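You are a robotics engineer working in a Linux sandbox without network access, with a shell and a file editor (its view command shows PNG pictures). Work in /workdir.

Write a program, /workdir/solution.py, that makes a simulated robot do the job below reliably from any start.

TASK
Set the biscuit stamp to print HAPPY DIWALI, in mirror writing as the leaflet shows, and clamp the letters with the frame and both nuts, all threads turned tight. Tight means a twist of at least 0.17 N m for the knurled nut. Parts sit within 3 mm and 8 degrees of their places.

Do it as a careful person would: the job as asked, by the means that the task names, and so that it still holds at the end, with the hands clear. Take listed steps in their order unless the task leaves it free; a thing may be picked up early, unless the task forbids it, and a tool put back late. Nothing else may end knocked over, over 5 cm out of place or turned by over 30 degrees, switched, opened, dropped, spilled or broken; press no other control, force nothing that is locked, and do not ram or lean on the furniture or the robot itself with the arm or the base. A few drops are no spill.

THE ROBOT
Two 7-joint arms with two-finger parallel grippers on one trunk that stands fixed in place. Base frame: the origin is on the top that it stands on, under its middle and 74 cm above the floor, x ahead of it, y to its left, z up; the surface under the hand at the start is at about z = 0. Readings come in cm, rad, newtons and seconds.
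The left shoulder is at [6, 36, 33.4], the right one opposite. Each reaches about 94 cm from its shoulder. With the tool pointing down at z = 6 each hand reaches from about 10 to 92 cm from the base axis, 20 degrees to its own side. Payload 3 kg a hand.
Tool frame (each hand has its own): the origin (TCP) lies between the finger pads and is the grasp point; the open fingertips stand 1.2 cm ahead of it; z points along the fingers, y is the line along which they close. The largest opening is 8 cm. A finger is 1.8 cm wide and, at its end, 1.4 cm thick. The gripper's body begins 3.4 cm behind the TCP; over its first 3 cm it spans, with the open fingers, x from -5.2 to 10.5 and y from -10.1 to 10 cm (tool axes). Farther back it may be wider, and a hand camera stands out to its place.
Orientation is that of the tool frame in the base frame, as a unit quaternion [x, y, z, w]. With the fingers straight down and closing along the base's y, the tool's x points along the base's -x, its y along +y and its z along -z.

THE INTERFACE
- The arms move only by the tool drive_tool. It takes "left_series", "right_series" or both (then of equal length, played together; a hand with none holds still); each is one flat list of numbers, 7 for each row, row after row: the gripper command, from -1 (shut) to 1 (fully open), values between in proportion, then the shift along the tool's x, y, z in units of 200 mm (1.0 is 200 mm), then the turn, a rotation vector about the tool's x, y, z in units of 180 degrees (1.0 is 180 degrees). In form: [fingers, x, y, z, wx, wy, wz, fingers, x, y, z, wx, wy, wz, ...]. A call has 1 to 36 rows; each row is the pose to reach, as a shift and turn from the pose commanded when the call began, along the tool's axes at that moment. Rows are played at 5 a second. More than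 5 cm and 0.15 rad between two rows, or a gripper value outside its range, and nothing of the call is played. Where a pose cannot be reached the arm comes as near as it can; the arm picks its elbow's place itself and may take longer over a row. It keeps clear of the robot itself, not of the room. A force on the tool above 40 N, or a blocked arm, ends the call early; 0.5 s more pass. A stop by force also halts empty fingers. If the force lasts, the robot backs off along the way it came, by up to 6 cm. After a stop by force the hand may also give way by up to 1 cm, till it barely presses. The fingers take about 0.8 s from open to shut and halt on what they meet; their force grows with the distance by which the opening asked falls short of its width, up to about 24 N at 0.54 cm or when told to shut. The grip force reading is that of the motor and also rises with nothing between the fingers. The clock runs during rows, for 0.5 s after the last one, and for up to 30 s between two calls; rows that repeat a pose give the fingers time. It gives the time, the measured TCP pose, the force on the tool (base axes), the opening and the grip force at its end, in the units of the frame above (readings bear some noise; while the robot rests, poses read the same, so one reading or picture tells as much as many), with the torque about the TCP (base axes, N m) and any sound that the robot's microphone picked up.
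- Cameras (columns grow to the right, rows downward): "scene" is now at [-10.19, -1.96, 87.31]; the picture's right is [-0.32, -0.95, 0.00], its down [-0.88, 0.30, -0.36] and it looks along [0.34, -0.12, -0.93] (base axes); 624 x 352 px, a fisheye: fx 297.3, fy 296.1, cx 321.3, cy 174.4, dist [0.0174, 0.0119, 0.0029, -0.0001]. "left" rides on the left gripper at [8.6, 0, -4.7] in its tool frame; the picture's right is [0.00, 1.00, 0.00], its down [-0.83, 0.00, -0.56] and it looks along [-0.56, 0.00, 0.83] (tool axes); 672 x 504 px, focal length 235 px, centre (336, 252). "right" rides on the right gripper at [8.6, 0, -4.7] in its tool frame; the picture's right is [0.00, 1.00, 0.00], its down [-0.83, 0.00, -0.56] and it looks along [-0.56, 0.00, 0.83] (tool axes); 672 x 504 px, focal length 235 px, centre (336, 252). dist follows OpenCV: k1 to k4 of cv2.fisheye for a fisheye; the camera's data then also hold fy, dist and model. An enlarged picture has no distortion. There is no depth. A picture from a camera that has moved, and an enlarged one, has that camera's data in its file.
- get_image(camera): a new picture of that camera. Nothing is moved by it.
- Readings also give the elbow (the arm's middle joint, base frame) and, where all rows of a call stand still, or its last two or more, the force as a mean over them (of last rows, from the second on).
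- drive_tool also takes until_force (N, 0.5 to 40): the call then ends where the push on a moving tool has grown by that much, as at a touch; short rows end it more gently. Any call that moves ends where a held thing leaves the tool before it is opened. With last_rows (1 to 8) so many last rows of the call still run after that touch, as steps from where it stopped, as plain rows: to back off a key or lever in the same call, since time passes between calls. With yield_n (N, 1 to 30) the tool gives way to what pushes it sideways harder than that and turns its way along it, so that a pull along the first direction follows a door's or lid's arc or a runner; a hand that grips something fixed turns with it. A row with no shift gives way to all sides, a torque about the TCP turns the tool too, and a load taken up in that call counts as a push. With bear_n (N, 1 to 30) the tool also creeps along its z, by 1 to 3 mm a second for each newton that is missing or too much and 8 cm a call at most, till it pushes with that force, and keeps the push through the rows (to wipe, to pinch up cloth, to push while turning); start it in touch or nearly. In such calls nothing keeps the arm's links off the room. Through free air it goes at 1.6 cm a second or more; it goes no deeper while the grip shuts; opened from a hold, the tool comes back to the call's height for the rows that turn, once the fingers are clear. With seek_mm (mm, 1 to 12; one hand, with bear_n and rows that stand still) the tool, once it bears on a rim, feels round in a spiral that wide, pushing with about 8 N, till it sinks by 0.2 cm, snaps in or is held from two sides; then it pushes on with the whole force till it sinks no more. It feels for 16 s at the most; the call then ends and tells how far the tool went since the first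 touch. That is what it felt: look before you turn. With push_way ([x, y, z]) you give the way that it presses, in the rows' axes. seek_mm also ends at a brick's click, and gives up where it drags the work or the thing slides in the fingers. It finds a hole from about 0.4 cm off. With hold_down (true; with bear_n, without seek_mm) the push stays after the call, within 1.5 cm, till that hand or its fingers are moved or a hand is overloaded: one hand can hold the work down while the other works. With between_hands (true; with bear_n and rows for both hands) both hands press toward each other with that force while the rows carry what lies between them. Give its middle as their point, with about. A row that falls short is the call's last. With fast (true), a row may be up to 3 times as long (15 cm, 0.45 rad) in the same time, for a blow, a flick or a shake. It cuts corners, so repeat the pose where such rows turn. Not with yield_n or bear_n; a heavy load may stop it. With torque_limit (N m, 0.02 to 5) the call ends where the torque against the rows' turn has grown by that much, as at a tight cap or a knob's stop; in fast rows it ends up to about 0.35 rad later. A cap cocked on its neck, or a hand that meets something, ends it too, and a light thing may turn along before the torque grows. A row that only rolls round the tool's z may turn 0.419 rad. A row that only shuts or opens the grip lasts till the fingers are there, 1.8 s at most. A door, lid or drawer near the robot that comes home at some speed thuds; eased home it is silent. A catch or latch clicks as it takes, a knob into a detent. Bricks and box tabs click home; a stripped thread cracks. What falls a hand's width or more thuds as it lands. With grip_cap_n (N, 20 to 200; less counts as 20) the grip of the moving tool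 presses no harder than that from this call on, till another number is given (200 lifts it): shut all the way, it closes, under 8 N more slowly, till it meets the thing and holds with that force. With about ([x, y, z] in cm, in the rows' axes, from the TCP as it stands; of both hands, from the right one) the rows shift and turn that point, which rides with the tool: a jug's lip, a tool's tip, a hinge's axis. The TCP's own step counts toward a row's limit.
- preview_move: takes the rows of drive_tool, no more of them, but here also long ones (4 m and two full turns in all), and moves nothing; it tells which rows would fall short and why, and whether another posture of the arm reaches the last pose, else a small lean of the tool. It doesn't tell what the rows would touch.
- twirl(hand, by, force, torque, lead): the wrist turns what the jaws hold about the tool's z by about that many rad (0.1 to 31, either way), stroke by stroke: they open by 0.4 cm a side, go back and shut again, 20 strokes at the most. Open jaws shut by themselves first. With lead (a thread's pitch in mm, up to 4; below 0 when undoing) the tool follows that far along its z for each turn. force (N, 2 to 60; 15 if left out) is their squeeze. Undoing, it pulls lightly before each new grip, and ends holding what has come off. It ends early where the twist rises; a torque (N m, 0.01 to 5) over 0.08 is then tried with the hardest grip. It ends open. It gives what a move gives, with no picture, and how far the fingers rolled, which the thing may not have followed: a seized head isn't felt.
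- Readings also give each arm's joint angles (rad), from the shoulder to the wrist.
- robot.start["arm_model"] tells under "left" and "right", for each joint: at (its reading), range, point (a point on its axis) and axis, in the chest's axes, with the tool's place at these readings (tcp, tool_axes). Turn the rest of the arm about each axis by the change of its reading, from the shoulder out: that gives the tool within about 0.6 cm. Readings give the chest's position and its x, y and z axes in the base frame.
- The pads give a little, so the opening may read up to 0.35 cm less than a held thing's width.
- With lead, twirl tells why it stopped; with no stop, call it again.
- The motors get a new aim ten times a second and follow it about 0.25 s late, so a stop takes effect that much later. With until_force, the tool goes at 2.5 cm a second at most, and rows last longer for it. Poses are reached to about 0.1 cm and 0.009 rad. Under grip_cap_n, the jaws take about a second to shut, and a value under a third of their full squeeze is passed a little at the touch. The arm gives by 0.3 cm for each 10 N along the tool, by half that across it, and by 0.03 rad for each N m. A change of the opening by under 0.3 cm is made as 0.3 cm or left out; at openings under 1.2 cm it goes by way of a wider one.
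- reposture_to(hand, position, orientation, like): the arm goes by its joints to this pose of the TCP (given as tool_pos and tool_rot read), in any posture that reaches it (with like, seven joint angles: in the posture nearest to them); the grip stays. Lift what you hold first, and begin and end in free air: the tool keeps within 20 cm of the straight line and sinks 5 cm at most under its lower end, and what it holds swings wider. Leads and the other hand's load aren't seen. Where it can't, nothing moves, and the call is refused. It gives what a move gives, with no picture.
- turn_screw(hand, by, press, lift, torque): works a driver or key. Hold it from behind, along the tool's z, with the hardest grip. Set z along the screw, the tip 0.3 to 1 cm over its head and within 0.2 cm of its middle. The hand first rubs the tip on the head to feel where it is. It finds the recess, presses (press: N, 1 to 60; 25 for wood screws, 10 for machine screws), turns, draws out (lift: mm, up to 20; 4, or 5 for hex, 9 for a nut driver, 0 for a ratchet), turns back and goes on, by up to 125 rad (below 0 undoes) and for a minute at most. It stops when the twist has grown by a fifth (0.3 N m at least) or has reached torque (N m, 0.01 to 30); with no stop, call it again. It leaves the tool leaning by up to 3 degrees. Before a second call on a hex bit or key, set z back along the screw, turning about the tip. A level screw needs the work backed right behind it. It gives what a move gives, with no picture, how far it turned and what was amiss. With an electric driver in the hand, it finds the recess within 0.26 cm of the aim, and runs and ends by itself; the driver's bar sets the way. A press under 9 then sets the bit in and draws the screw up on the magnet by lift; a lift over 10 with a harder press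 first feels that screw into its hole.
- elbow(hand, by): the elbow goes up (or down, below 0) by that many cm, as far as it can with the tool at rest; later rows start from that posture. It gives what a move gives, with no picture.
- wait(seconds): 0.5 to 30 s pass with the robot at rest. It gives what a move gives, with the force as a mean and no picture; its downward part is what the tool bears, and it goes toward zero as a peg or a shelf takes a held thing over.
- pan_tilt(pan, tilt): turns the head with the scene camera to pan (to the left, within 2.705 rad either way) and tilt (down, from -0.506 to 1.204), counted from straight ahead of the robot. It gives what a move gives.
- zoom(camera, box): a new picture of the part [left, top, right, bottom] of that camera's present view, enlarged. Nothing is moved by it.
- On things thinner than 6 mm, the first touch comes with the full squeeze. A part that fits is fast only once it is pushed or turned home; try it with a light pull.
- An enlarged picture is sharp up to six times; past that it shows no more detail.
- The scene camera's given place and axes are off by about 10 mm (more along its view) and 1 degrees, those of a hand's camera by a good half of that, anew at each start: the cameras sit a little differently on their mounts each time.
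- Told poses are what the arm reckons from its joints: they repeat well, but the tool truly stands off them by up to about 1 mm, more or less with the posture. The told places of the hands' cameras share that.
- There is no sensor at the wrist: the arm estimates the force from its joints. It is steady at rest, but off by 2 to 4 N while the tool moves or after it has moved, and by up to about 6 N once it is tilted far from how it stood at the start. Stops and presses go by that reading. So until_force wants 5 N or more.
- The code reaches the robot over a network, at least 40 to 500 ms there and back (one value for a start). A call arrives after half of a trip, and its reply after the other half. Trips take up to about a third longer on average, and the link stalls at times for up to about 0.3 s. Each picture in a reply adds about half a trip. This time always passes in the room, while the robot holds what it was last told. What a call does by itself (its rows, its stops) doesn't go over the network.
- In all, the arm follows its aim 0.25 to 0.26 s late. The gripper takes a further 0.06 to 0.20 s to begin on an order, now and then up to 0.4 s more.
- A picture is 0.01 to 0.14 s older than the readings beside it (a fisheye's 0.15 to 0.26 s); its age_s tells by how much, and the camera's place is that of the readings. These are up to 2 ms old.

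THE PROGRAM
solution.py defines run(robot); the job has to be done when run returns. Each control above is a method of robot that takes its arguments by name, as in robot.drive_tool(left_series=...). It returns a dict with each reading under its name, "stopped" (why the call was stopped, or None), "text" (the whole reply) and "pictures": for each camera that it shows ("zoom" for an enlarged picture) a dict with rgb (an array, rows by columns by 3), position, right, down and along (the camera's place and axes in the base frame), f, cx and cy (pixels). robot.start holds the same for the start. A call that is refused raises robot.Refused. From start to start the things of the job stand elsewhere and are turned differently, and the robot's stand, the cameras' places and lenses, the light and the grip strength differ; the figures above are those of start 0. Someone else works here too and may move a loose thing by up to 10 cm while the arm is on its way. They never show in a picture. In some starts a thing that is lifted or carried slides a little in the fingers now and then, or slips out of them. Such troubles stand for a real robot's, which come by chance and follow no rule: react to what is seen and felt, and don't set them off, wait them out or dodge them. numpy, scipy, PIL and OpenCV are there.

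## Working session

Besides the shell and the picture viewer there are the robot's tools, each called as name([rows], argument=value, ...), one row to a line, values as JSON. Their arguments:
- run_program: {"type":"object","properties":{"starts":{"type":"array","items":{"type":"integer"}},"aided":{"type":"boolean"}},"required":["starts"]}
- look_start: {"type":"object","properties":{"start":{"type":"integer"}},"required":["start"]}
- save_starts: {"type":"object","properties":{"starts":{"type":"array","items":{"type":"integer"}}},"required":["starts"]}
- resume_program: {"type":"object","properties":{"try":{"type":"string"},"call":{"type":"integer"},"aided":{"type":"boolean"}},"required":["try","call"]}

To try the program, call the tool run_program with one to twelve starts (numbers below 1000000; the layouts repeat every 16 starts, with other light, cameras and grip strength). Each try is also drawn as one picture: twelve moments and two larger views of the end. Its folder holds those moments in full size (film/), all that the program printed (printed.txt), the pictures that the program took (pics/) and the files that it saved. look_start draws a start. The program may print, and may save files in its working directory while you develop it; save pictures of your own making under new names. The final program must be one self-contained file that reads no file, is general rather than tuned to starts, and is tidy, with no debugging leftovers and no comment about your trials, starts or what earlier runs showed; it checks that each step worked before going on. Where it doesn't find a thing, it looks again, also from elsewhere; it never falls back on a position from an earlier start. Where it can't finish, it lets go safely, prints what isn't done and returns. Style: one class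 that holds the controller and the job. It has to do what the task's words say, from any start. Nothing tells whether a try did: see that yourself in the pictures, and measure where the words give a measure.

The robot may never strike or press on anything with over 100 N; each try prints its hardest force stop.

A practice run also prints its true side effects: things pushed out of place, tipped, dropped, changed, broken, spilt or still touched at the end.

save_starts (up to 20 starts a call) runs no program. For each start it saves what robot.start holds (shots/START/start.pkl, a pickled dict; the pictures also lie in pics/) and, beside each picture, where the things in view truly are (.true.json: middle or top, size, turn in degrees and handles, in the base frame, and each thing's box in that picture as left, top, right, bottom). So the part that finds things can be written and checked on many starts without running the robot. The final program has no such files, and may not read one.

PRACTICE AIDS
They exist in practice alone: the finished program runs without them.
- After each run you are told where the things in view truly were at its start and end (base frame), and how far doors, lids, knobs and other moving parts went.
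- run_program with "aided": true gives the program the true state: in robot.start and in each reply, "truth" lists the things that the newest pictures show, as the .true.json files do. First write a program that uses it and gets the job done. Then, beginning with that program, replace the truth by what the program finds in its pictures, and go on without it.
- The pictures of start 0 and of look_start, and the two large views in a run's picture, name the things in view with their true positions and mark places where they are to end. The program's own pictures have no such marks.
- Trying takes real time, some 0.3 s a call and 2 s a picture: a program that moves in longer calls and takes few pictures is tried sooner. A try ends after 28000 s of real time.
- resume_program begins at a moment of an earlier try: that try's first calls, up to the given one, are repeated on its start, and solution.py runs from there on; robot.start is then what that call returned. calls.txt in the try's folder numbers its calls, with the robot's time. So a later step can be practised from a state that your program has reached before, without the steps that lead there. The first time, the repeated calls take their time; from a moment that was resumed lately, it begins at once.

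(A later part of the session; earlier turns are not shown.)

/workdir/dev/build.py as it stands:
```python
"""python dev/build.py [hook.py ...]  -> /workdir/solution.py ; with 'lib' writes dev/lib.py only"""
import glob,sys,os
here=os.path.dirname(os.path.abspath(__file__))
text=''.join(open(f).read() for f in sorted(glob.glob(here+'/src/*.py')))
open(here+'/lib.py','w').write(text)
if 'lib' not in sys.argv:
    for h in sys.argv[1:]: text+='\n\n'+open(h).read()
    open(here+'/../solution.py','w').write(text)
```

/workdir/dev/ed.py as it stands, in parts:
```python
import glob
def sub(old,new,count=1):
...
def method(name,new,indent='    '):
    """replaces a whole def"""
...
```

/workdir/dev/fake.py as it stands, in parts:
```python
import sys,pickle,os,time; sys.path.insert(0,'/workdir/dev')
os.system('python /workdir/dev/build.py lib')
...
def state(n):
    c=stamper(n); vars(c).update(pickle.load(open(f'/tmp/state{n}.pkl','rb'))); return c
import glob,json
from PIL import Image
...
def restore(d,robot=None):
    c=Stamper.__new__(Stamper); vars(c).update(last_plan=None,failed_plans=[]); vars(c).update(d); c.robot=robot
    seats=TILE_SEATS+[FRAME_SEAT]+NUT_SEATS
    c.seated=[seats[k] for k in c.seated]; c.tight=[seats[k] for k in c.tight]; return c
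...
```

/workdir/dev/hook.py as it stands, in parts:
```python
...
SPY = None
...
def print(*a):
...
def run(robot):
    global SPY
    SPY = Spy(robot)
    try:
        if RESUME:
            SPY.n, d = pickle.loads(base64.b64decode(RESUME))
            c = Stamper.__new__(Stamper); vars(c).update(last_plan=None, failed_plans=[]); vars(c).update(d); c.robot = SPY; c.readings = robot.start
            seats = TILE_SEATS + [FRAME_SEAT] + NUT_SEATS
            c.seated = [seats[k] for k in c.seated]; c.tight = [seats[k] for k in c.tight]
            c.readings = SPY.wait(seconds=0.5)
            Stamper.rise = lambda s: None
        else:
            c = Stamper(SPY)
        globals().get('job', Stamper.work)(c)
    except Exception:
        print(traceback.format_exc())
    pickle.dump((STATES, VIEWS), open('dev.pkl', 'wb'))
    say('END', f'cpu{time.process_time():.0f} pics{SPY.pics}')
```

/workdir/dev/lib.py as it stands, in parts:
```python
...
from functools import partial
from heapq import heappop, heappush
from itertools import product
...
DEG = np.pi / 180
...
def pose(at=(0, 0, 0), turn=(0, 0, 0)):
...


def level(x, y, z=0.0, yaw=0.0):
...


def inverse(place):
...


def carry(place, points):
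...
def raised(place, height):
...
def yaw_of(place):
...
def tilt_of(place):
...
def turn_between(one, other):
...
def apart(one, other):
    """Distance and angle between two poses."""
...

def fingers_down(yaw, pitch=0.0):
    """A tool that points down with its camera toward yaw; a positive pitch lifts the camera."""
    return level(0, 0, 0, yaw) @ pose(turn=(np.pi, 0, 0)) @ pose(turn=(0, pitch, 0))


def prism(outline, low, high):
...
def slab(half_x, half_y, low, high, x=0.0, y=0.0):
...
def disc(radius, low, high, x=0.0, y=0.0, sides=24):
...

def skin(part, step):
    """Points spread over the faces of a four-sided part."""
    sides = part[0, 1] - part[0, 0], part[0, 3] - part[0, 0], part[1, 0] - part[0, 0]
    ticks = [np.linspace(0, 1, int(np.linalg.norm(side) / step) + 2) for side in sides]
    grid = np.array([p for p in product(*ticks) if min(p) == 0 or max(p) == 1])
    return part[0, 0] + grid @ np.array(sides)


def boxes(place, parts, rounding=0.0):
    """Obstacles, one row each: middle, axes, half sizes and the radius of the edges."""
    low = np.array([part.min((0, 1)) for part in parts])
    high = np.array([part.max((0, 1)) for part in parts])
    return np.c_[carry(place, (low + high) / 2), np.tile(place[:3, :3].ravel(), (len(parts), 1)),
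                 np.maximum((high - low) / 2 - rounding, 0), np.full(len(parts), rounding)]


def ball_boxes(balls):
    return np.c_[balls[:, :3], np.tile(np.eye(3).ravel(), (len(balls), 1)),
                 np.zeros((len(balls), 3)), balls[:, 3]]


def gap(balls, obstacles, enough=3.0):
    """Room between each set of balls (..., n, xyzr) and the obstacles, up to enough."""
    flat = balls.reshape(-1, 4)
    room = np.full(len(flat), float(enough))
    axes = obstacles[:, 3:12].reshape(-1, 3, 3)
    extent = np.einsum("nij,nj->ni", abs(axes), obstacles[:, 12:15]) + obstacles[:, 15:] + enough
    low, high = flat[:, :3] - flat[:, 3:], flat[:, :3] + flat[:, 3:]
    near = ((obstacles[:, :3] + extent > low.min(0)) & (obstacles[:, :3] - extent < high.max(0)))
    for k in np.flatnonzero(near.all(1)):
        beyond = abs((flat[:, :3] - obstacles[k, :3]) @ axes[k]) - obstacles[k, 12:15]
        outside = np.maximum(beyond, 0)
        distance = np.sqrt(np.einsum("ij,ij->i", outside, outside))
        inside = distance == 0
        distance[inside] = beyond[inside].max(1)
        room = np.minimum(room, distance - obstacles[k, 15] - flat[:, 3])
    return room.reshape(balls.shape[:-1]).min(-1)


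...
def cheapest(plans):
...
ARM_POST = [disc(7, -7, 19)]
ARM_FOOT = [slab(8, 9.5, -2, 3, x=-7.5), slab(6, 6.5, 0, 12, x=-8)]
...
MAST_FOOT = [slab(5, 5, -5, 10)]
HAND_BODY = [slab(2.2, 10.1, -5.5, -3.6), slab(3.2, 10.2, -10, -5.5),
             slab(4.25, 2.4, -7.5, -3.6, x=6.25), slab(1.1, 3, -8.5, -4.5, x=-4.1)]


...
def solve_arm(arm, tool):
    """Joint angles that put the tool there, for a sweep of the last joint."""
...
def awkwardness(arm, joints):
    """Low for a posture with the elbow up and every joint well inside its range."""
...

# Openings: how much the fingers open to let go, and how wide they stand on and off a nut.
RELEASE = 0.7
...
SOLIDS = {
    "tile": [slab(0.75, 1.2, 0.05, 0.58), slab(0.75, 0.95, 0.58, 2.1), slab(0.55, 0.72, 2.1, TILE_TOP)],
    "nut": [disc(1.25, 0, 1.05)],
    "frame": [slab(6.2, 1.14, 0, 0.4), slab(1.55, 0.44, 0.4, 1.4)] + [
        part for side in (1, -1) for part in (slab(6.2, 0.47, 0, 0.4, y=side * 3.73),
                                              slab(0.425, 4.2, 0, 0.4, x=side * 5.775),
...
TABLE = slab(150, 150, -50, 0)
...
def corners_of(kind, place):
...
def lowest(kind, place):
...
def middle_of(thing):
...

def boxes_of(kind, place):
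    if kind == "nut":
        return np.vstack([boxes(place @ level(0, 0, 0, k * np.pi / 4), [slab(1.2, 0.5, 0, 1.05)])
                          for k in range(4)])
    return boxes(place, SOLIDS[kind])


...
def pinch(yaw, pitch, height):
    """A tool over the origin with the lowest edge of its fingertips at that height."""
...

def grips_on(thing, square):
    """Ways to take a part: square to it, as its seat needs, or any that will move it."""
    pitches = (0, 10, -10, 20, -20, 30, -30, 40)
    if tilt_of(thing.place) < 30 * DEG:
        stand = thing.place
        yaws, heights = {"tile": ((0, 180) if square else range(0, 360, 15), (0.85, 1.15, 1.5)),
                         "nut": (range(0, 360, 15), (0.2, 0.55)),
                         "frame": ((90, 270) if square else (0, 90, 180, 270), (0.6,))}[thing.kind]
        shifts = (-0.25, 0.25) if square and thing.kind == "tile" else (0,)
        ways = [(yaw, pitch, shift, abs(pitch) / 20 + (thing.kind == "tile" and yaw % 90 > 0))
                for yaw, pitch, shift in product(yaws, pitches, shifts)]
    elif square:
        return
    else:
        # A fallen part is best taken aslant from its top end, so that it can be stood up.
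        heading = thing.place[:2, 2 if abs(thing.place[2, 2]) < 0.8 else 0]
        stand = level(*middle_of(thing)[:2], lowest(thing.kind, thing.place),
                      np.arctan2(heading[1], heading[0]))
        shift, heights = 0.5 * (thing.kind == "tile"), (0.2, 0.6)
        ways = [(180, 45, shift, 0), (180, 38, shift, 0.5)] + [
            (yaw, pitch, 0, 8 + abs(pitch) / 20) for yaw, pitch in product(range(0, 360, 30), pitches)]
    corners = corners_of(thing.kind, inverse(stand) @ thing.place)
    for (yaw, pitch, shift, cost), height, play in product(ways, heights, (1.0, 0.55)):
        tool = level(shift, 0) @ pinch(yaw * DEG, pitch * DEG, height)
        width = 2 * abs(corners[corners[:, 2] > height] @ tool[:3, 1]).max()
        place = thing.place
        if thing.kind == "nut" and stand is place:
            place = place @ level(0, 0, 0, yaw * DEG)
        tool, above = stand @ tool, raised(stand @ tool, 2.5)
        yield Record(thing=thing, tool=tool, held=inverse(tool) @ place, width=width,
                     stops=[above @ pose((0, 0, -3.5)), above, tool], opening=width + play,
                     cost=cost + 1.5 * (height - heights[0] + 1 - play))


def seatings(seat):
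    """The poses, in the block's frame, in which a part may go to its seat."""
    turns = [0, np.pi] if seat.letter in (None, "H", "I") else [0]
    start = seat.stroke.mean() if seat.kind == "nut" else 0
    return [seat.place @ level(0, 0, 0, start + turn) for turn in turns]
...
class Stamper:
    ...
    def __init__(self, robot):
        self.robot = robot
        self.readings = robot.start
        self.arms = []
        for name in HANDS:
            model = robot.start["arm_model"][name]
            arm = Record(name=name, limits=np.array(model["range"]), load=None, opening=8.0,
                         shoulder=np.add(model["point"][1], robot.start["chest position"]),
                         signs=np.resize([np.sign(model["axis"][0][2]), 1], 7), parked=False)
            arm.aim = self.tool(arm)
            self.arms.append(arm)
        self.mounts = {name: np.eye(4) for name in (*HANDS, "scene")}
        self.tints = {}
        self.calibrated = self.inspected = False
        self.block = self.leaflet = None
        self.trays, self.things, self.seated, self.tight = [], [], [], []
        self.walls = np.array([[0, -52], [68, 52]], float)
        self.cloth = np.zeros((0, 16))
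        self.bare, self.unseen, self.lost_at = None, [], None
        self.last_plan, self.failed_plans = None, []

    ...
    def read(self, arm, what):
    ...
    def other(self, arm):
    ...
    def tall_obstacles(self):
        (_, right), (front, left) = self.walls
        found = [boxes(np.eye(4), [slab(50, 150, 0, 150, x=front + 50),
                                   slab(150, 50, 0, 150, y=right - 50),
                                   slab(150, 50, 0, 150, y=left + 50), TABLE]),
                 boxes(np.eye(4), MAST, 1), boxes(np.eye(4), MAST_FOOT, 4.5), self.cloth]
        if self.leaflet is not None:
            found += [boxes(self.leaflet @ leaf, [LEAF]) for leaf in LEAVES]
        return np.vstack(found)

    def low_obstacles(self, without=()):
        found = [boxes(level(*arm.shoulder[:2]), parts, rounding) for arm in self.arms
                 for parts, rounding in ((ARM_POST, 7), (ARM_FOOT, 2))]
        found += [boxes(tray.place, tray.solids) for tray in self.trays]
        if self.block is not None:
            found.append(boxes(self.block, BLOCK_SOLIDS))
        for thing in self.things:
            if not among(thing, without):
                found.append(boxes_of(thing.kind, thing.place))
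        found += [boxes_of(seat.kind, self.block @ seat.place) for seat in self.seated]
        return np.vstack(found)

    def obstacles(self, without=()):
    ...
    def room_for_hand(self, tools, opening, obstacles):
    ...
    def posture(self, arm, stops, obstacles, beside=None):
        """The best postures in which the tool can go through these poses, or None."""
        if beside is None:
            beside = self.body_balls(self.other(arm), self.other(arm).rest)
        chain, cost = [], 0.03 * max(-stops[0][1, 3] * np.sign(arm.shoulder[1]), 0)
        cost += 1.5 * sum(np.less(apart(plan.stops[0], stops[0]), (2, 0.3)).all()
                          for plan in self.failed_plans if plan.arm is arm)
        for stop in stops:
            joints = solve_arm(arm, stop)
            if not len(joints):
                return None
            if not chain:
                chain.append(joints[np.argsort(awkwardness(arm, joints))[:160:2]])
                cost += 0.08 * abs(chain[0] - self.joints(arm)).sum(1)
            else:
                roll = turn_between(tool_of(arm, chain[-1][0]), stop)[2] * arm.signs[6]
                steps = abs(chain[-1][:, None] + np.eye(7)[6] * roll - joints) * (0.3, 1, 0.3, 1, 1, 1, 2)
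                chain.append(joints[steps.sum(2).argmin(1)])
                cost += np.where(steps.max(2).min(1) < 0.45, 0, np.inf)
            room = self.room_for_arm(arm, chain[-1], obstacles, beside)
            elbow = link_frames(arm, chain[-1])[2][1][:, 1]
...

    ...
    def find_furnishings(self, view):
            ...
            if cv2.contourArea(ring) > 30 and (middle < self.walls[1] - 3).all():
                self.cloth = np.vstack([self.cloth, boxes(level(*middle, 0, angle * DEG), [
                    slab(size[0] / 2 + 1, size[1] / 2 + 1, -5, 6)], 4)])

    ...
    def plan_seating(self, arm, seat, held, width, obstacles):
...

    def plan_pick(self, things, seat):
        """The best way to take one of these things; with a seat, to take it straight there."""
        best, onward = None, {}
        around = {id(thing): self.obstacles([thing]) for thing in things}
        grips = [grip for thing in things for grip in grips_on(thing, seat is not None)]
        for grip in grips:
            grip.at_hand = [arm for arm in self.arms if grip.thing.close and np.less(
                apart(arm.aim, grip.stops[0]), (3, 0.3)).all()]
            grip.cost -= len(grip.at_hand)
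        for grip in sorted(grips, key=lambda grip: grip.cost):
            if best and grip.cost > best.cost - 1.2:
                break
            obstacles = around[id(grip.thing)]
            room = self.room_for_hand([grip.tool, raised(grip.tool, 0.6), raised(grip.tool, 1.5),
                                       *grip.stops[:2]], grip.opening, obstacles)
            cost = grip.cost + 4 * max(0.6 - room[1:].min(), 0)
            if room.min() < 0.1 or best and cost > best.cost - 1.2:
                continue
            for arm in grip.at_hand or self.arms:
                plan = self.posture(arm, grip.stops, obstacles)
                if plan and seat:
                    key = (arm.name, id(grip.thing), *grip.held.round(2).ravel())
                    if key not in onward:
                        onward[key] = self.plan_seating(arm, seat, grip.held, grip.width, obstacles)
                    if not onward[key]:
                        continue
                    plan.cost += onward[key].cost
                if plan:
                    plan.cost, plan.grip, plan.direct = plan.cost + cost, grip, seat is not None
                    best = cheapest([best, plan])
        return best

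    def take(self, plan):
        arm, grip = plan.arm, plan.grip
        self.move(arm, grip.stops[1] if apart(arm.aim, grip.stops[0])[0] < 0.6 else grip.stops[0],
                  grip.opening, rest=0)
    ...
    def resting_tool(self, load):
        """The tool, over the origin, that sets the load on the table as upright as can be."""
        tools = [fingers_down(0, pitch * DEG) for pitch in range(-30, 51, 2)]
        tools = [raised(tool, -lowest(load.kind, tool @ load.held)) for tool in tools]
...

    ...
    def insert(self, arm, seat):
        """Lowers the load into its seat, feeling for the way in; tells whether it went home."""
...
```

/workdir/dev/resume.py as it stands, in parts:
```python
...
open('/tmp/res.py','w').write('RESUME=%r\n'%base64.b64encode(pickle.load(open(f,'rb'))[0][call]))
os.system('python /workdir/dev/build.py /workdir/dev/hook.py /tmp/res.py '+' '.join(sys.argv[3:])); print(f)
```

```bash
cd /workdir; cat > /tmp/e4.py <<'EOF'
import sys; sys.path.insert(0,'/workdir/dev')
from ed import *
method('boxes','''
def boxes(place, parts, rounding=0.0):
    """Obstacles, one row each: middle, axes, half sizes, the radius of the edges, and whether
    it is round about its z."""
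    low = np.array([part.min((0, 1)) for part in parts])
    high = np.array([part.max((0, 1)) for part in parts])
    return np.c_[carry(place, (low + high) / 2), np.tile(place[:3, :3].ravel(), (len(parts), 1)),
                 np.maximum((high - low) / 2 - rounding, 0), np.full(len(parts), rounding),
                 [len(part[0]) > 4 for part in parts]]
''','')
sub('''np.zeros((len(balls), 3)), balls[:, 3]]''','''np.zeros((len(balls), 3)), balls[:, 3], np.zeros(len(balls))]''')
sub('''obstacles[:, 15:] + enough''','''obstacles[:, 15:16] + enough''')
sub('''        beyond = abs((flat[:, :3] - obstacles[k, :3]) @ axes[k]) - obstacles[k, 12:15]
''','''        offset = abs((flat[:, :3] - obstacles[k, :3]) @ axes[k])
        if obstacles[k, 16]:
            offset[:, :2] = np.hypot(offset[:, :1], offset[:, 1:2]) * (1, 0)
        beyond = offset - obstacles[k, 12:15]
''')
method('boxes_of','XXXX','')
sub('XXXX\n\n\n','')
sub('''found.append(boxes_of(thing.kind, thing.place))''','''found.append(boxes(thing.place, SOLIDS[thing.kind]))''')
sub('''found += [boxes_of(seat.kind, self.block @ seat.place) for seat in self.seated]''','''found += [boxes(self.block @ seat.place, SOLIDS[seat.kind]) for seat in self.seated]''')
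sub('''        self.cloth = np.zeros((0, 16))
        self.bare''','''        self.cloths = []
        self.bare''')
sub('''        self.cloth = np.zeros((0, 16))
        for blob''','''        self.cloths = []
        for blob''')
sub('''                self.cloth = np.vstack([self.cloth, boxes(level(*middle, 0, angle * DEG), [
                    slab(size[0] / 2 + 1, size[1] / 2 + 1, -5, 6)], 4)])''','''                self.cloths.append(boxes(level(*middle, 0, angle * DEG),
                                         [slab(size[0] / 2 + 1, size[1] / 2 + 1, -5, 6)], 4))''')
sub('''boxes(np.eye(4), MAST_FOOT, 4.5), self.cloth]''','''boxes(np.eye(4), MAST_FOOT, 4.5), *self.cloths]''')
sub('''        found = [boxes(level(*arm.shoulder[:2]), parts, rounding) for arm in self.arms
                 for parts, rounding in ((ARM_POST, 7), (ARM_FOOT, 2))]
''','''        found = [boxes(level(*arm.shoulder[:2]), parts, rounding) for arm in self.arms
                 for parts, rounding in ((ARM_POST, 7), (ARM_FOOT, 2))] + [boxes(np.eye(4), KEEP_OUT)]
''')
sub('''HAND_BODY = [slab(2.2, 10.1, -5.5, -3.6), slab(3.2, 10.2, -10, -5.5),
             slab(4.25, 2.4, -7.5, -3.6, x=6.25), slab(1.1, 3, -8.5, -4.5, x=-4.1)]
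''','''CAMERA_MOUNT = prism(np.array([(2, -2.4), (10.2, -2.4), (10.2, 2.4), (2, 2.4)]), -7.5, -3.6)
CAMERA_MOUNT[1, 1:3, ::2] = 9.7, -5.5
HAND_BODY = [slab(2.2, 10.1, -5.5, -3.6), slab(3.2, 10.2, -10, -5.5), CAMERA_MOUNT,
             slab(0.95, 3, -8.5, -4.85, x=-3.95)]

# The robot lets no hand come nearer than this to the posts of its arms.
KEEP_OUT = [disc(9.72, 3.0, 16, 6.56, side * 35.38) for side in (1, -1)]
''')
method('skin','''
def skin(part, step):
    """Points spread over the faces of a four-sided part."""
    corners = part[:, [[0, 1], [3, 2]]]
    sides = corners[1, 0, 0], corners[0, 1, 0], corners[0, 0, 1]
    ticks = [np.linspace(0, 1, int(np.linalg.norm(side - part[0, 0]) / step) + 2) for side in sides]
    grid = np.array([p for p in product(*ticks) if min(p) == 0 or max(p) == 1])
    return np.einsum("ni,nj,nk,ijkl->nl", *np.stack([1 - grid.T, grid.T], 2), corners)
''','')
method('grips_on','''
def grips_on(thing, square):
    """Ways to take a part: square to it, as its seat needs, or any that will move it."""
    pitches = (0, 10, -10, 20, -20, 30, -30, 40) + (() if square else (-36, 46, 50, 54, 57))
    tile = thing.kind == "tile"
    if tilt_of(thing.place) < 30 * DEG:
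        stand = thing.place
        yaws, heights = {"tile": ((0, 180) if square else range(0, 360, 15), (0.85, 1.15, 1.5)),
                         "nut": (range(0, 360, 15), (0.2, 0.58)),
                         "frame": ((90, 270) if square else (0, 90, 180, 270), (0.6,))}[thing.kind]
        shifts = (-0.25, 0.25) if square and tile else (0,)
        ways = [(yaw, pitch, shift, abs(pitch) / 20 + (tile and yaw % 90 > 0))
                for yaw, pitch, shift in product(yaws, pitches, shifts)]
        ways += [(yaw, pitch, -0.4 if tile else -0.2, cost + 0.7)
                 for yaw, pitch, _, cost in ways if pitch > 45]
    elif square:
        return
    else:
        # A fallen part is best taken aslant from its top end, so that it can be stood up.
        heading = thing.place[:2, 2 if abs(thing.place[2, 2]) < 0.8 else 0]
        stand = level(*middle_of(thing)[:2], lowest(thing.kind, thing.place),
                      np.arctan2(heading[1], heading[0]))
        heights = 0.2, 0.6
        ways = [(180, 45, -0.5 * tile, 0), (180, 38, -0.5 * tile, 0.5)] + [
            (yaw, pitch, 0, 8 + abs(pitch) / 20) for yaw, pitch in product(range(0, 360, 15), pitches)]
    corners = corners_of(thing.kind, inverse(stand) @ thing.place)
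    for (yaw, pitch, shift, cost), height, play in product(ways, heights, (1.0, 0.55)):
        tool = level(0, 0, 0, yaw * DEG) @ level(shift, 0) @ pinch(0, pitch * DEG, height)
        width = 2 * abs(corners[corners[:, 2] > height] @ tool[:3, 1]).max()
        place = thing.place
        if thing.kind == "nut" and stand is place:
            place = place @ level(0, 0, 0, yaw * DEG)
        tool = stand @ tool
        above = raised(tool @ pose((0, 0, -3)), 0.4) if pitch > 45 else raised(tool, 2.5)
        yield Record(thing=thing, tool=tool, held=inverse(tool) @ place, width=width,
                     stops=[above @ pose((0, 0, -3.5)), above, tool], opening=width + play,
                     cost=cost + 1.5 * (height - heights[0] + 1 - play))
''','')
sub('''            room = self.room_for_hand([grip.tool, raised(grip.tool, 0.6), raised(grip.tool, 1.5),
                                       *grip.stops[:2]], grip.opening, obstacles)
''','''            if self.room_for_hand([grip.tool], grip.opening, obstacles)[0] < 0.1:
                continue
            lift = grip.stops[1][:3, 3] - grip.tool[:3, 3]
            room = self.room_for_hand([pose(share * lift) @ grip.tool for share in (0.25, 0.6, 1)]
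                                      + grip.stops[:1], grip.opening, obstacles).min()
''')
sub('''            cost = grip.cost + 4 * max(0.6 - room[1:].min(), 0)
            if room.min() < 0.1 or best''','''            cost = grip.cost + 4 * max(0.6 - room, 0)
            if room < 0.1 or best''')
sub("for pitch in range(-30, 51, 2)]","for pitch in range(-36, 58, 2)]")
EOF
python /tmp/e4.py
python - <<'EOF'
import re
s=open('/workdir/dev/hook.py').read()
s=s.replace("vars(c).update(d); c.robot = SPY","vars(c).update(d); vars(c).setdefault('cloths', [np.c_[d['cloth'], np.zeros(len(d['cloth']))]] if 'cloth' in d else []); c.robot = SPY")
open('/workdir/dev/hook.py','w').write(s)
s=open('/workdir/dev/fake.py').read()
s=s.replace("vars(c).update(d); c.robot=robot","vars(c).update(d); old(c); c.robot=robot").replace("'rb'))); return c\nimport glob","'rb'))); old(c); return c\ndef old(c):\n    if hasattr(c,'cloth'): c.cloths=[np.c_[c.cloth,np.zeros(len(c.cloth))]]; del c.cloth\nimport glob")
open('/workdir/dev/fake.py','w').write(s)
EOF
cat /tmp/t7.py
```

```text
"""plans + routes through a whole job, kinematic only"""
import sys; sys.path.insert(0,'/workdir/dev')
from fake import *
import lib
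def setj(c,a,j,w=None):
    T=tool_of(a,j); r=c.readings=dict(c.readings); r[a.name+'_joint angles']=j; r[a.name+'_tool_pos']=T[:3,3]; r[a.name+'_tool_rot']=Rotation.from_matrix(T[:3,:3]).as_quat(); a.aim=T
    if w is not None: r[a.name+'_gripper_width']=w; a.opening=w
LEGS=[]
def swing(c,a,goal):
    t0=time.time()
    try: way=c.route(a,goal,set()); LEGS.append(f'{len(way)}'+(f'({time.time()-t0:.0f}s)' if time.time()-t0>1.5 else ''))
    except RuntimeError: LEGS.append(f'NOWAY({time.time()-t0:.0f}s)')
    setj(c,a,goal); a.parked=False
Stamper.swing=swing
def legs():
    s=','.join(LEGS); LEGS.clear(); return '' if set(s)<=set('1,') else '['+s+']'
for n in map(int,sys.argv[1:]):
    c=state(n); out=[]; T0=time.time()
    for a in c.arms:
        j=solve_arm(a,level(42,a.shoulder[1],50)@fingers_down(np.pi)); a.rest=j[awkwardness(a,j).argmin()]; setj(c,a,a.rest,3.0); a.parked=True
    for seat in TILE_SEATS+[FRAME_SEAT]+NUT_SEATS:
        th=[t for t in c.things if (t.kind,t.letter)==(seat.kind,seat.letter)] or [t for t in c.things if (t.kind,t.letter)==(seat.kind,None)]
        t0=time.time()
        if not th: out.append(name_of(seat)+' MISSING'); c.seated.append(seat); continue
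        p=th[0].letter==seat.letter and c.plan_pick(th,seat) or c.plan_pick(th,None); t=time.time()-t0
        if not p: out.append(f'{name_of(seat)} NOPLAN{middle_of(th[0])[:2].round()} {t:.0f}s'); c.things=[x for x in c.things if x is not th[0]]
        else:
            g=p.grip; a=p.arm; pitch=np.degrees(np.arcsin(g.tool[2,0]))
            c.travel(p); c.things=[x for x in c.things if x is not g.thing]
            if p.direct:
                a.load=Record(kind=seat.kind,letter=seat.letter,held=g.held); setj(c,a,p.joints[0],g.width)
                q=c.plan_seating(a,seat,g.held,g.width,c.obstacles()); c.travel(q); a.load=None; setj(c,a,q.joints[0],g.width+.7)
            out.append(f"{seat.letter or seat.kind}:{a.name[0]}{p.cost:.1f}"+(f' p{pitch:.0f}' if abs(pitch)>3 else '')+('' if p.direct else ' STAGE')+(f'@{middle_of(g.thing)[:2].round()}' if p.cost>4 or not p.direct else '')+(f' {t:.0f}s' if t>4 else '')+legs())
        c.seated.append(seat)
    for seat in NUT_SEATS[::-1]:
        p=c.plan_tightening(seat,NUT_SEATS[seat is NUT_SEATS[0]])
        if p:
            c.travel(p.hold); setj(c,p.hold.arm,p.hold.joints[-1],2.9); c.swing(p.turn.arm,p.turn.joints[0]); c.park(p.turn.arm); setj(c,p.hold.arm,p.hold.joints[0]); c.park(p.hold.arm)
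        out.append('T:'+(f'{p.turn.arm.name[0]}{p.cost:.1f} e{link_frames(c.arms[1],(p.hold if p.hold.arm is c.arms[1] else p.turn).joints)[2][1][:,1].min()-c.walls[0,1]:.0f}' if p else 'NONE')+legs())
    print(n,f'{time.time()-T0:.0f}s',' '.join(out),flush=True)
```

```bash
cd /workdir; (python /tmp/t7.py 0 2 4 6 8 10 12 14 > /tmp/o1.txt 2>&1 &) ; sleep 3; python /tmp/t7.py 1 3 5 7 9 11 13 15 > /tmp/o2.txt 2>&1; sleep 20; cat /tmp/o1.txt /tmp/o2.txt | sed -E 's/ [A-Za-z]+:[lr][012]\.[0-9]( p-?[0-9]+)?( |$)/ /g; s/ [A-Za-z]+:[lr][012]\.[0-9]( p-?[0-9]+)?( |$)/ /g; s/ [A-Za-z]+:[lr][012]\.[0-9]( p-?[0-9]+)?( |$)/ /g' | cut -c1-330
```

```text
0 5s H:r1.5[2,1] I:l1.8[2,2] L:l3.2[2,1] p20[2,2,1] frame:l5.5 p28@[ 24. -27.][1,2,2] e26 e30
2 7s H:r1.7[2,1] P:l0.9[1,2] p-10[2,2,1] STAGE@[33. 43.] STAGE@[ 25. -27.][1,2] A:l1.6[2,2] STAGE@[ 40. -31.] I:r1.3[2,1,1] nut NOPLAN[ 30. -10.] 3s e27 e28
4 5s H:r1.8[2,1] STAGE@[49. 14.] p-10[1,2,1] W:l1.3[1,2,1] A:l1.3[2,1] STAGE@[48.  9.] I:r3.7 p-20 STAGE@[20. 34.][1,2] frame:r0.9[2,3] p10[2,3] e27 T:r3.2 e29[2,1,1,2]
6 5s H:l2.4[1,2] A:r2.6 p20[1,2,1] p-3[1,2,1] nut NOPLAN[ 48. -14.] 2s e25 e29
8 3s Y:l1.4[1,2,1] D:l0.5[2,2] W:l1.7[1,2,1] STAGE@[ 48. -10.] e25 e30
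10 7s H:r1.7[2,1] I:r4.0 p-20 STAGE@[26. 44.] W:l1.3[3,2,1] A:r2.4[1,2,1] I:l3.4 p57 STAGE@[12. 25.] frame:l1.3[2,1] e25 e29
12 4s H:r1.3[2,1] A:l1.1[1,2,3] P:l1.1[1,2] P:r1.2[2,2,1] Y:l1.4[1,2,1] p10[1,2,1] p-10[1,1,3] STAGE@[ 60. -31.][3] I:r4.7 p40@[10. -0.][3,1] p8[1,2,1] nut:l1.9[1,2,1] e26 e30
14 7s H:r1.4[2,1] STAGE@[44. -2.] Y:l1.5[2,2,1] D:r1.8[1,2,1] I:r1.2[2,2] p-10[1,2,1] A:r1.9[1,2,1] L:l1.8[1,2,1] I tile NOPLAN[15. 29.] 2s p17[1,1,3] nut:l1.5[1,2] T:l3.3 e14[1,2,1,1,2] e28
1 5s H:r1.4[2,1] Y:l1.5[2,2,1] A:r5.5 p40@[54. 25.][2,2] frame:l3.9 p-10[4,2] e22 e28
3 4s Y:l1.5[1,2,1] D:l5.7 p40@[ 49. -15.] STAGE@[46.  2.] nut:r0.9[1,2,2] nut:l3.2 p-10[1,2,2] e24 e29
5 3s P:r2.0[1,2,1] p20[1,2,1] L:r0.7[2,2] p9[1,3,1] e28 e31
7 6s H:r1.7[2,1] p-10[1,1,4] P:l3.1 p46 STAGE@[31. 45.] Y:l1.1[2,1] I:r1.3[2,2,1] W:l4.1 p-30@[ 7. -7.] A:r1.7[2,2,1] I:l4.4 p40@[28. 39.] nut:r0.7[2,2] e27 T:r3.4 e28[2,1,1,2]
9 5s H:r1.5[2,1] p20[1,1,2] I:l0.9[1,2,3] W:r6.2 p54 STAGE@[ 18. -34.] A:r1.8[2,1] STAGE@[41.  8.] frame:l2.0[1,2,1] nut MISSING e26 e30[2,1,1,2]
11 4s Y:l1.5[1,2,1] STAGE@[ 49. -11.] L tile MISSING I:r1.5[1,2,1] frame:r0.5[2,2] nut:r3.1 p10 e24 e29
13 5s H:r1.6[2,1] P:r1.1[1,2] STAGE@[44. 19.] I:r1.1[2,1,1] W:l9.7 p-10 STAGE@[ 20. -24.][1,2] A:r1.4[2,2,1] L:l4.0 p-36 STAGE@[ 17. -30.][1,2] STAGE@[42. 10.][2] nut:l3.5 p20 e18[1,2,1,1,2] e30
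15 4s H:r1.8[2,1] P:r1.6[2,2] I:l0.7[1,1,2] W:r1.5[1,2,1] I:r3.7 p30 frame:r0.8[2,3] e26 e29
```

```bash
cd /workdir; cat > /tmp/k4.py <<'EOF'
import sys; sys.path.insert(0,'/workdir/dev')
from fake import *
def setup(n):
    c=state(n)
    for a in c.arms:
        j=solve_arm(a,level(42,a.shoulder[1],50)@fingers_down(np.pi)); a.rest=j[awkwardness(a,j).argmin()]
    return c
def why(c,t,top=6):
    names={'keep':boxes(np.eye(4),KEEP_OUT),'table':boxes(np.eye(4),[TABLE]),'trays':np.vstack([boxes(x.place,x.solids) for x in c.trays]),'all':c.obstacles([t])}
    R=[]
    for g in grips_on(t,False):
        if g.opening-g.width>0.7: continue
        r={k:round(float(c.room_for_hand([g.tool],g.opening,o)[0]),2) for k,o in names.items()}
        R.append((r['all'],round(np.degrees(np.arcsin(g.tool[2,0]))),round(np.degrees(yaw_of(g.tool))),g.tool[:3,3],r,g))
    R.sort(key=lambda e:-e[0])
    for e in R[:top]:
        g=e[-1]; P=[c.posture(a,g.stops,names['all']) for a in c.arms]
        print(e[1:-1],[p and round(p.cost,1) for p in P])
if __name__=='__main__':
    c=setup(14); t=min(c.things,key=lambda t:np.linalg.norm(t.place[:2,3]-(15.6,29.4))); print(t.place[:3,3],[(x.place[:2,3],np.degrees(yaw_of(x.place))) for x in c.trays])
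    c.things=[x for x in c.things if x is t or x.kind!='tile' or x.letter in 'ET']; why(c,t)
    c=setup(9); t=Record(kind='nut',letter=None,place=level(16.4,-39,0),close=False); c.things=[t]+[x for x in c.things if x.letter in ('E','T')]; print([(x.place[:2,3],np.degrees(yaw_of(x.place))) for x in c.trays]); why(c,t)
EOF
python /tmp/k4.py; python - <<'EOF'
import cv2,numpy as np,glob
ims=[cv2.imread(sorted(glob.glob(f'/workdir/shots/{n}/pics/*scene.png'))[0]) for n in (14,9)]
cv2.imwrite('/tmp/a.png',cv2.resize(np.vstack(ims),None,fx=1.7,fy=1.7,interpolation=cv2.INTER_CUBIC))
EOF
```

```text
[15.44 29.24 -0.  ] [(array([33.86, 17.82]), np.float64(90.20562557761653)), (array([ 33.72, -28.6 ]), np.float64(-89.31395109826278))]
(-36, -40, array([15.76, 28.97,  3.  ]), {'keep': -0.06, 'table': 1.35, 'trays': -0.07, 'all': -0.07}) [None, np.float64(1.4)]
(54, 140, array([16.18, 28.62,  2.93]), {'keep': 0.34, 'table': 1.42, 'trays': -0.01, 'all': -0.15}) [np.float64(0.8), np.float64(1.5)]
(57, 125, array([15.78, 28.76,  2.56]), {'keep': 0.01, 'table': 0.69, 'trays': -0.18, 'all': -0.18}) [np.float64(0.6), np.float64(1.9)]
(57, 125, array([15.78, 28.76,  2.91]), {'keep': -0.17, 'table': 1.04, 'trays': -0.18, 'all': -0.18}) [np.float64(0.7), np.float64(1.9)]
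(54, 125, array([16.  , 28.45,  2.93]), {'keep': -0.19, 'table': 1.42, 'trays': -0.01, 'all': -0.19}) [np.float64(0.9), np.float64(1.9)]
(54, 140, array([15.88, 28.88,  2.93]), {'keep': -0.06, 'table': 1.42, 'trays': -0.02, 'all': -0.21}) [np.float64(0.9), np.float64(1.5)]
[(array([33.56, 22.66]), np.float64(-89.6313524065478)), (array([ 34.05, -23.75]), np.float64(-90.235229241009))]
(57, 150, array([ 16.91, -39.29,   1.99]), {'keep': 0.15, 'table': 0.12, 'trays': 0.23, 'all': 0.12}) [None, np.float64(1.0)]
(57, 165, array([ 16.97, -39.15,   1.99]), {'keep': 0.24, 'table': 0.12, 'trays': 0.24, 'all': 0.12}) [None, np.float64(0.7)]
(57, 150, array([ 17.08, -39.39,   1.99]), {'keep': 0.35, 'table': 0.12, 'trays': 0.23, 'all': 0.12}) [None, np.float64(0.9)]
(57, 165, array([ 17.16, -39.2 ,   1.99]), {'keep': 0.44, 'table': 0.12, 'trays': 0.24, 'all': 0.12}) [None, np.float64(0.7)]
(57, -180, array([ 17.19, -39.  ,   1.99]), {'keep': -0.09, 'table': 0.12, 'trays': 0.44, 'all': -0.09}) [None, np.float64(0.8)]
(54, 165, array([ 17.14, -39.2 ,   1.63]), {'keep': -0.16, 'table': 0.12, 'trays': 0.1, 'all': -0.16}) [None, np.float64(1.0)]
```

View /tmp/a.png

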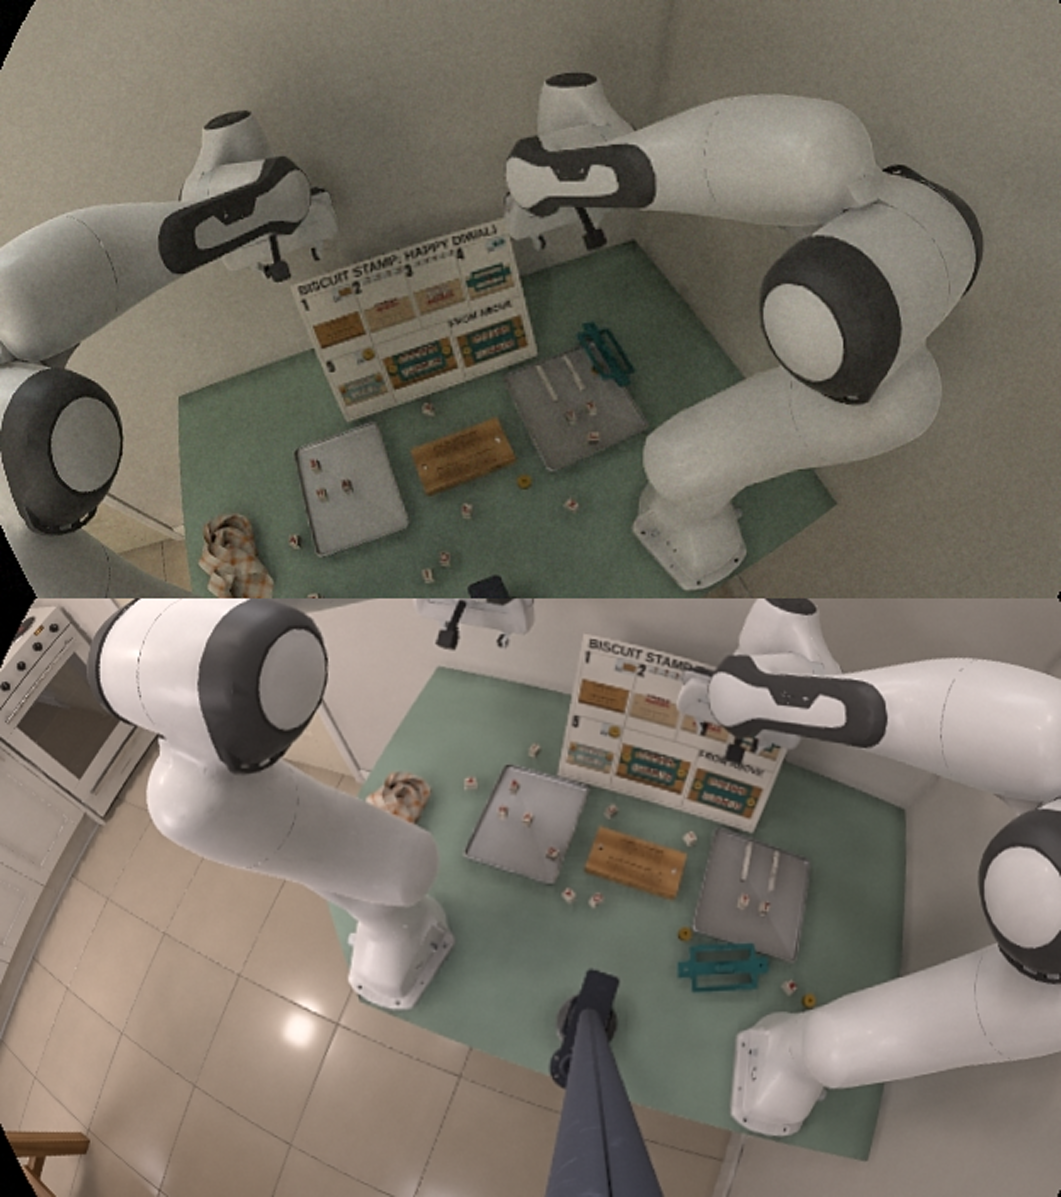

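```bash
cd /workdir; cat > /tmp/e5.py <<'EOF'
import sys; sys.path.insert(0,'/workdir/dev')
from ed import *
sub("from heapq import heappop, heappush","from heapq import heappop, heappush, merge")
method('grips_on','''
def grips_on(thing, square):
    """Ways to take a part, best first: square to it, as its seat needs, or any that will move it."""
    tile, upright = thing.kind == "tile", tilt_of(thing.place) < 30 * DEG
    if upright:
        stand = thing.place
        step, heights = {"tile": (180 if square else 10, (0.85, 1.15, 1.5) + (1.75,) * (not square)),
                         "nut": (10, (0.2, 0.58)), "frame": (180 if square else 90, (0.6,))}[thing.kind]
        ways = [(yaw + 90 * (thing.kind == "frame"), pitch, shift, abs(pitch) / 20 + (tile and yaw % 90 > 0))
                for yaw, pitch, shift in product(range(0, 360, step), PITCHES + STEEP_PITCHES * (not square),
                                                 (-0.25, 0.25) if square and tile else (0,))]
        ways += [(yaw, pitch, -np.sign(pitch) * (0.45 if tile else 0.2), cost + 0.7)
                 for yaw, pitch, _, cost in ways if pitch in STEEP_PITCHES]
    elif square:
        return
    else:
        # A fallen part is best taken aslant from its top end, so that it can be stood up.
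        heading = thing.place[:2, 2 if abs(thing.place[2, 2]) < 0.8 else 0]
        stand = level(*middle_of(thing)[:2], lowest(thing.kind, thing.place),
                      np.arctan2(heading[1], heading[0]))
        heights = 0.2, 0.6, 0.95
        ways = [(180, 45, -0.5 * tile, 0), (180, 38, -0.5 * tile, 0.5)] + [
            (yaw, pitch, 0, 8 + abs(pitch) / 20)
            for yaw, pitch in product(range(0, 360, 15), PITCHES + STEEP_PITCHES)]
    corners = corners_of(thing.kind, inverse(stand) @ thing.place)
    for cost, yaw, pitch, shift, height, play in sorted(
            (cost + 1.5 * (height - heights[0] + 1 - play), *way, height, play)
            for (*way, cost), height, play in product(ways, heights, (1.0, 0.55))):
        heading = level(0, 0, 0, yaw * DEG)
        tool = heading @ level(shift, 0) @ pinch(0, pitch * DEG, height)
        width = 2 * abs(corners[corners[:, 2] > height] @ tool[:3, 1]).max()
        place = thing.place @ heading if upright and thing.kind == "nut" else thing.place
        tool = stand @ tool
        above = raised(tool @ pose((0, 0, -3)), 0.4) if pitch > 45 else raised(tool, 2.5)
        yield Record(thing=thing, tool=tool, held=inverse(tool) @ place, width=width, cost=cost,
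                     opening=width + play, stops=[above @ pose((0, 0, -3.5)), above, tool])
''','')
sub('''# Openings: how much''','''# How far the hand may lean to take a part; the steep leans only serve to move it out of a tight spot.
PITCHES = (0, 10, -10, 20, -20, 30, -30, 40)
STEEP_PITCHES = (-34, -38, 46, 49, 52, 55, 57)

# Openings: how much''')
method('plan_pick','''
    def plan_pick(self, things, seat):
        """The best way to take one of these things; with a seat, to take it straight there. A grip
        is at hand when a hand already hovers over it and has seen the thing from there."""
        best, onward = None, {}
        around = {id(thing): self.obstacles([thing]) for thing in things}
        for grip in merge(*(grips_on(thing, bool(seat)) for thing in things), key=lambda grip: grip.cost):
            if best and grip.cost > best.cost - 0.2:
                break
            grip.at_hand = [arm for arm in self.arms
                            if grip.thing.close and alike(arm.aim, grip.stops[0], 3, 0.3)]
            cost, obstacles = grip.cost - len(grip.at_hand), around[id(grip.thing)]
            if (best and cost > best.cost - 1.2
                    or self.room_for_hand([grip.tool], grip.opening, obstacles)[0] < 0.1):
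                continue
            lift = grip.stops[1][:3, 3] - grip.tool[:3, 3]
            room = self.room_for_hand([pose(share * lift) @ grip.tool for share in (0.25, 0.6, 1)]
                                      + grip.stops[:1], grip.opening, obstacles).min()
            cost += 4 * max(0.6 - room, 0)
            if room < 0.1 or best and cost > best.cost - 1.2:
                continue
            for arm in grip.at_hand or self.arms:
                plan = self.posture(arm, grip.stops, obstacles)
                if plan and seat:
                    key = (arm.name, id(grip.thing), *grip.held.round(2).ravel())
                    if key not in onward:
                        onward[key] = self.plan_seating(arm, seat, grip.held, grip.width, obstacles)
                    if not onward[key]:
                        continue
                    plan.cost += onward[key].cost
                if plan:
                    plan.cost, plan.grip, plan.direct = plan.cost + cost, grip, bool(seat)
                    best = cheapest([best, plan])
        return best
''')
sub('''def fingers_down(''','''def alike(one, other, distance, angle):
    return (np.linalg.norm(one[:3, 3] - other[:3, 3]) < distance
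            and np.linalg.norm(turn_between(one, other)) < angle)


def fingers_down(''')
sub('''sum(np.less(apart(plan.stops[0], stops[0]), (2, 0.3)).all()
                          for plan in self.failed_plans if plan.arm is arm)''','''sum(plan.arm is arm and alike(plan.stops[0], stops[0], 2, 0.3)
                          for plan in self.failed_plans)''')
EOF
python /tmp/e5.py; python /tmp/k4.py | head -7; (python /tmp/t7.py  2 6 10  > /tmp/o1.txt 2>&1 &) ; sleep 3; python /tmp/t7.py 14 9 13 7 > /tmp/o2.txt 2>&1; sleep 10; cat /tmp/o1.txt /tmp/o2.txt | sed -E 's/\[[0-9,]*\]//g; s/ [A-Za-z]+:[lr][012]\.[0-9]( p-?[0-9]+)?( |$)/ /g; s/ [A-Za-z]+:[lr][012]\.[0-9]( p-?[0-9]+)?( |$)/ /g; s/ [A-Za-z]+:[lr][012]\.[0-9]( p-?[0-9]+)?( |$)/ /g' | cut -c1-330
```

```text
[15.44 29.24 -0.  ] [(array([33.86, 17.82]), np.float64(90.20562557761653)), (array([ 33.72, -28.6 ]), np.float64(-89.31395109826278))]
(-34, -40, array([16.09, 28.7 ,  3.  ]), {'keep': 0.13, 'table': 1.5, 'trays': 0.39, 'all': 0.13}) [None, np.float64(1.4)]
(-34, -40, array([16.09, 28.7 ,  3.25]), {'keep': 0.13, 'table': 1.5, 'trays': 0.63, 'all': 0.13}) [None, np.float64(1.4)]
(55, 130, array([16.1 , 28.46,  3.18]), {'keep': 0.22, 'table': 1.5, 'trays': 0.11, 'all': 0.11}) [np.float64(0.7), np.float64(1.7)]
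(-34, -40, array([16.09, 28.7 ,  2.65]), {'keep': 0.13, 'table': 1.15, 'trays': 0.1, 'all': 0.1}) [None, np.float64(1.4)]
(57, 120, array([15.96, 28.34,  2.91]), {'keep': -0.01, 'table': 1.04, 'trays': -0.0, 'all': -0.01}) [np.float64(0.6), np.float64(2.1)]
(52, 140, array([16.21, 28.6 ,  3.2 ]), {'keep': -0.01, 'table': 1.5, 'trays': 0.49, 'all': -0.01}) [np.float64(1.1), np.float64(1.5)]
2 8s STAGE@[33. 43.] STAGE@[ 25. -27.] STAGE@[ 40. -31.] nut NOPLAN[ 30. -10.] 4s e27 e28
6 6s W:l0.9 nut NOPLAN[ 48. -14.] 3s e25 e29
10 9s I:l3.4 p55 STAGE@[12. 25.] I:r4.0 p-20 STAGE@[26. 44.] e25 e29
14 8s STAGE@[44. -2.] I:l6.5 p55 STAGE@[15. 29.] T:l3.3 e14 e28
9 6s W:l6.1 p-34 STAGE@[ 18. -34.] STAGE@[41.  8.] nut MISSING e26 e30
13 5s STAGE@[44. 19.] W:l9.7 p-10 STAGE@[ 20. -24.] L:l3.5 p-34 STAGE@[ 17. -30.] STAGE@[42. 10.] nut:l3.5 p20 e18 e30
7 5s P:l3.1 p46 STAGE@[31. 45.] W:l4.1 p-30@[ 7. -7.] I:l4.4 p40@[28. 39.] e27 T:r3.4 e28
```

```bash
cd /workdir; python dev/build.py dev/hook.py
```

```text
(no output)
```

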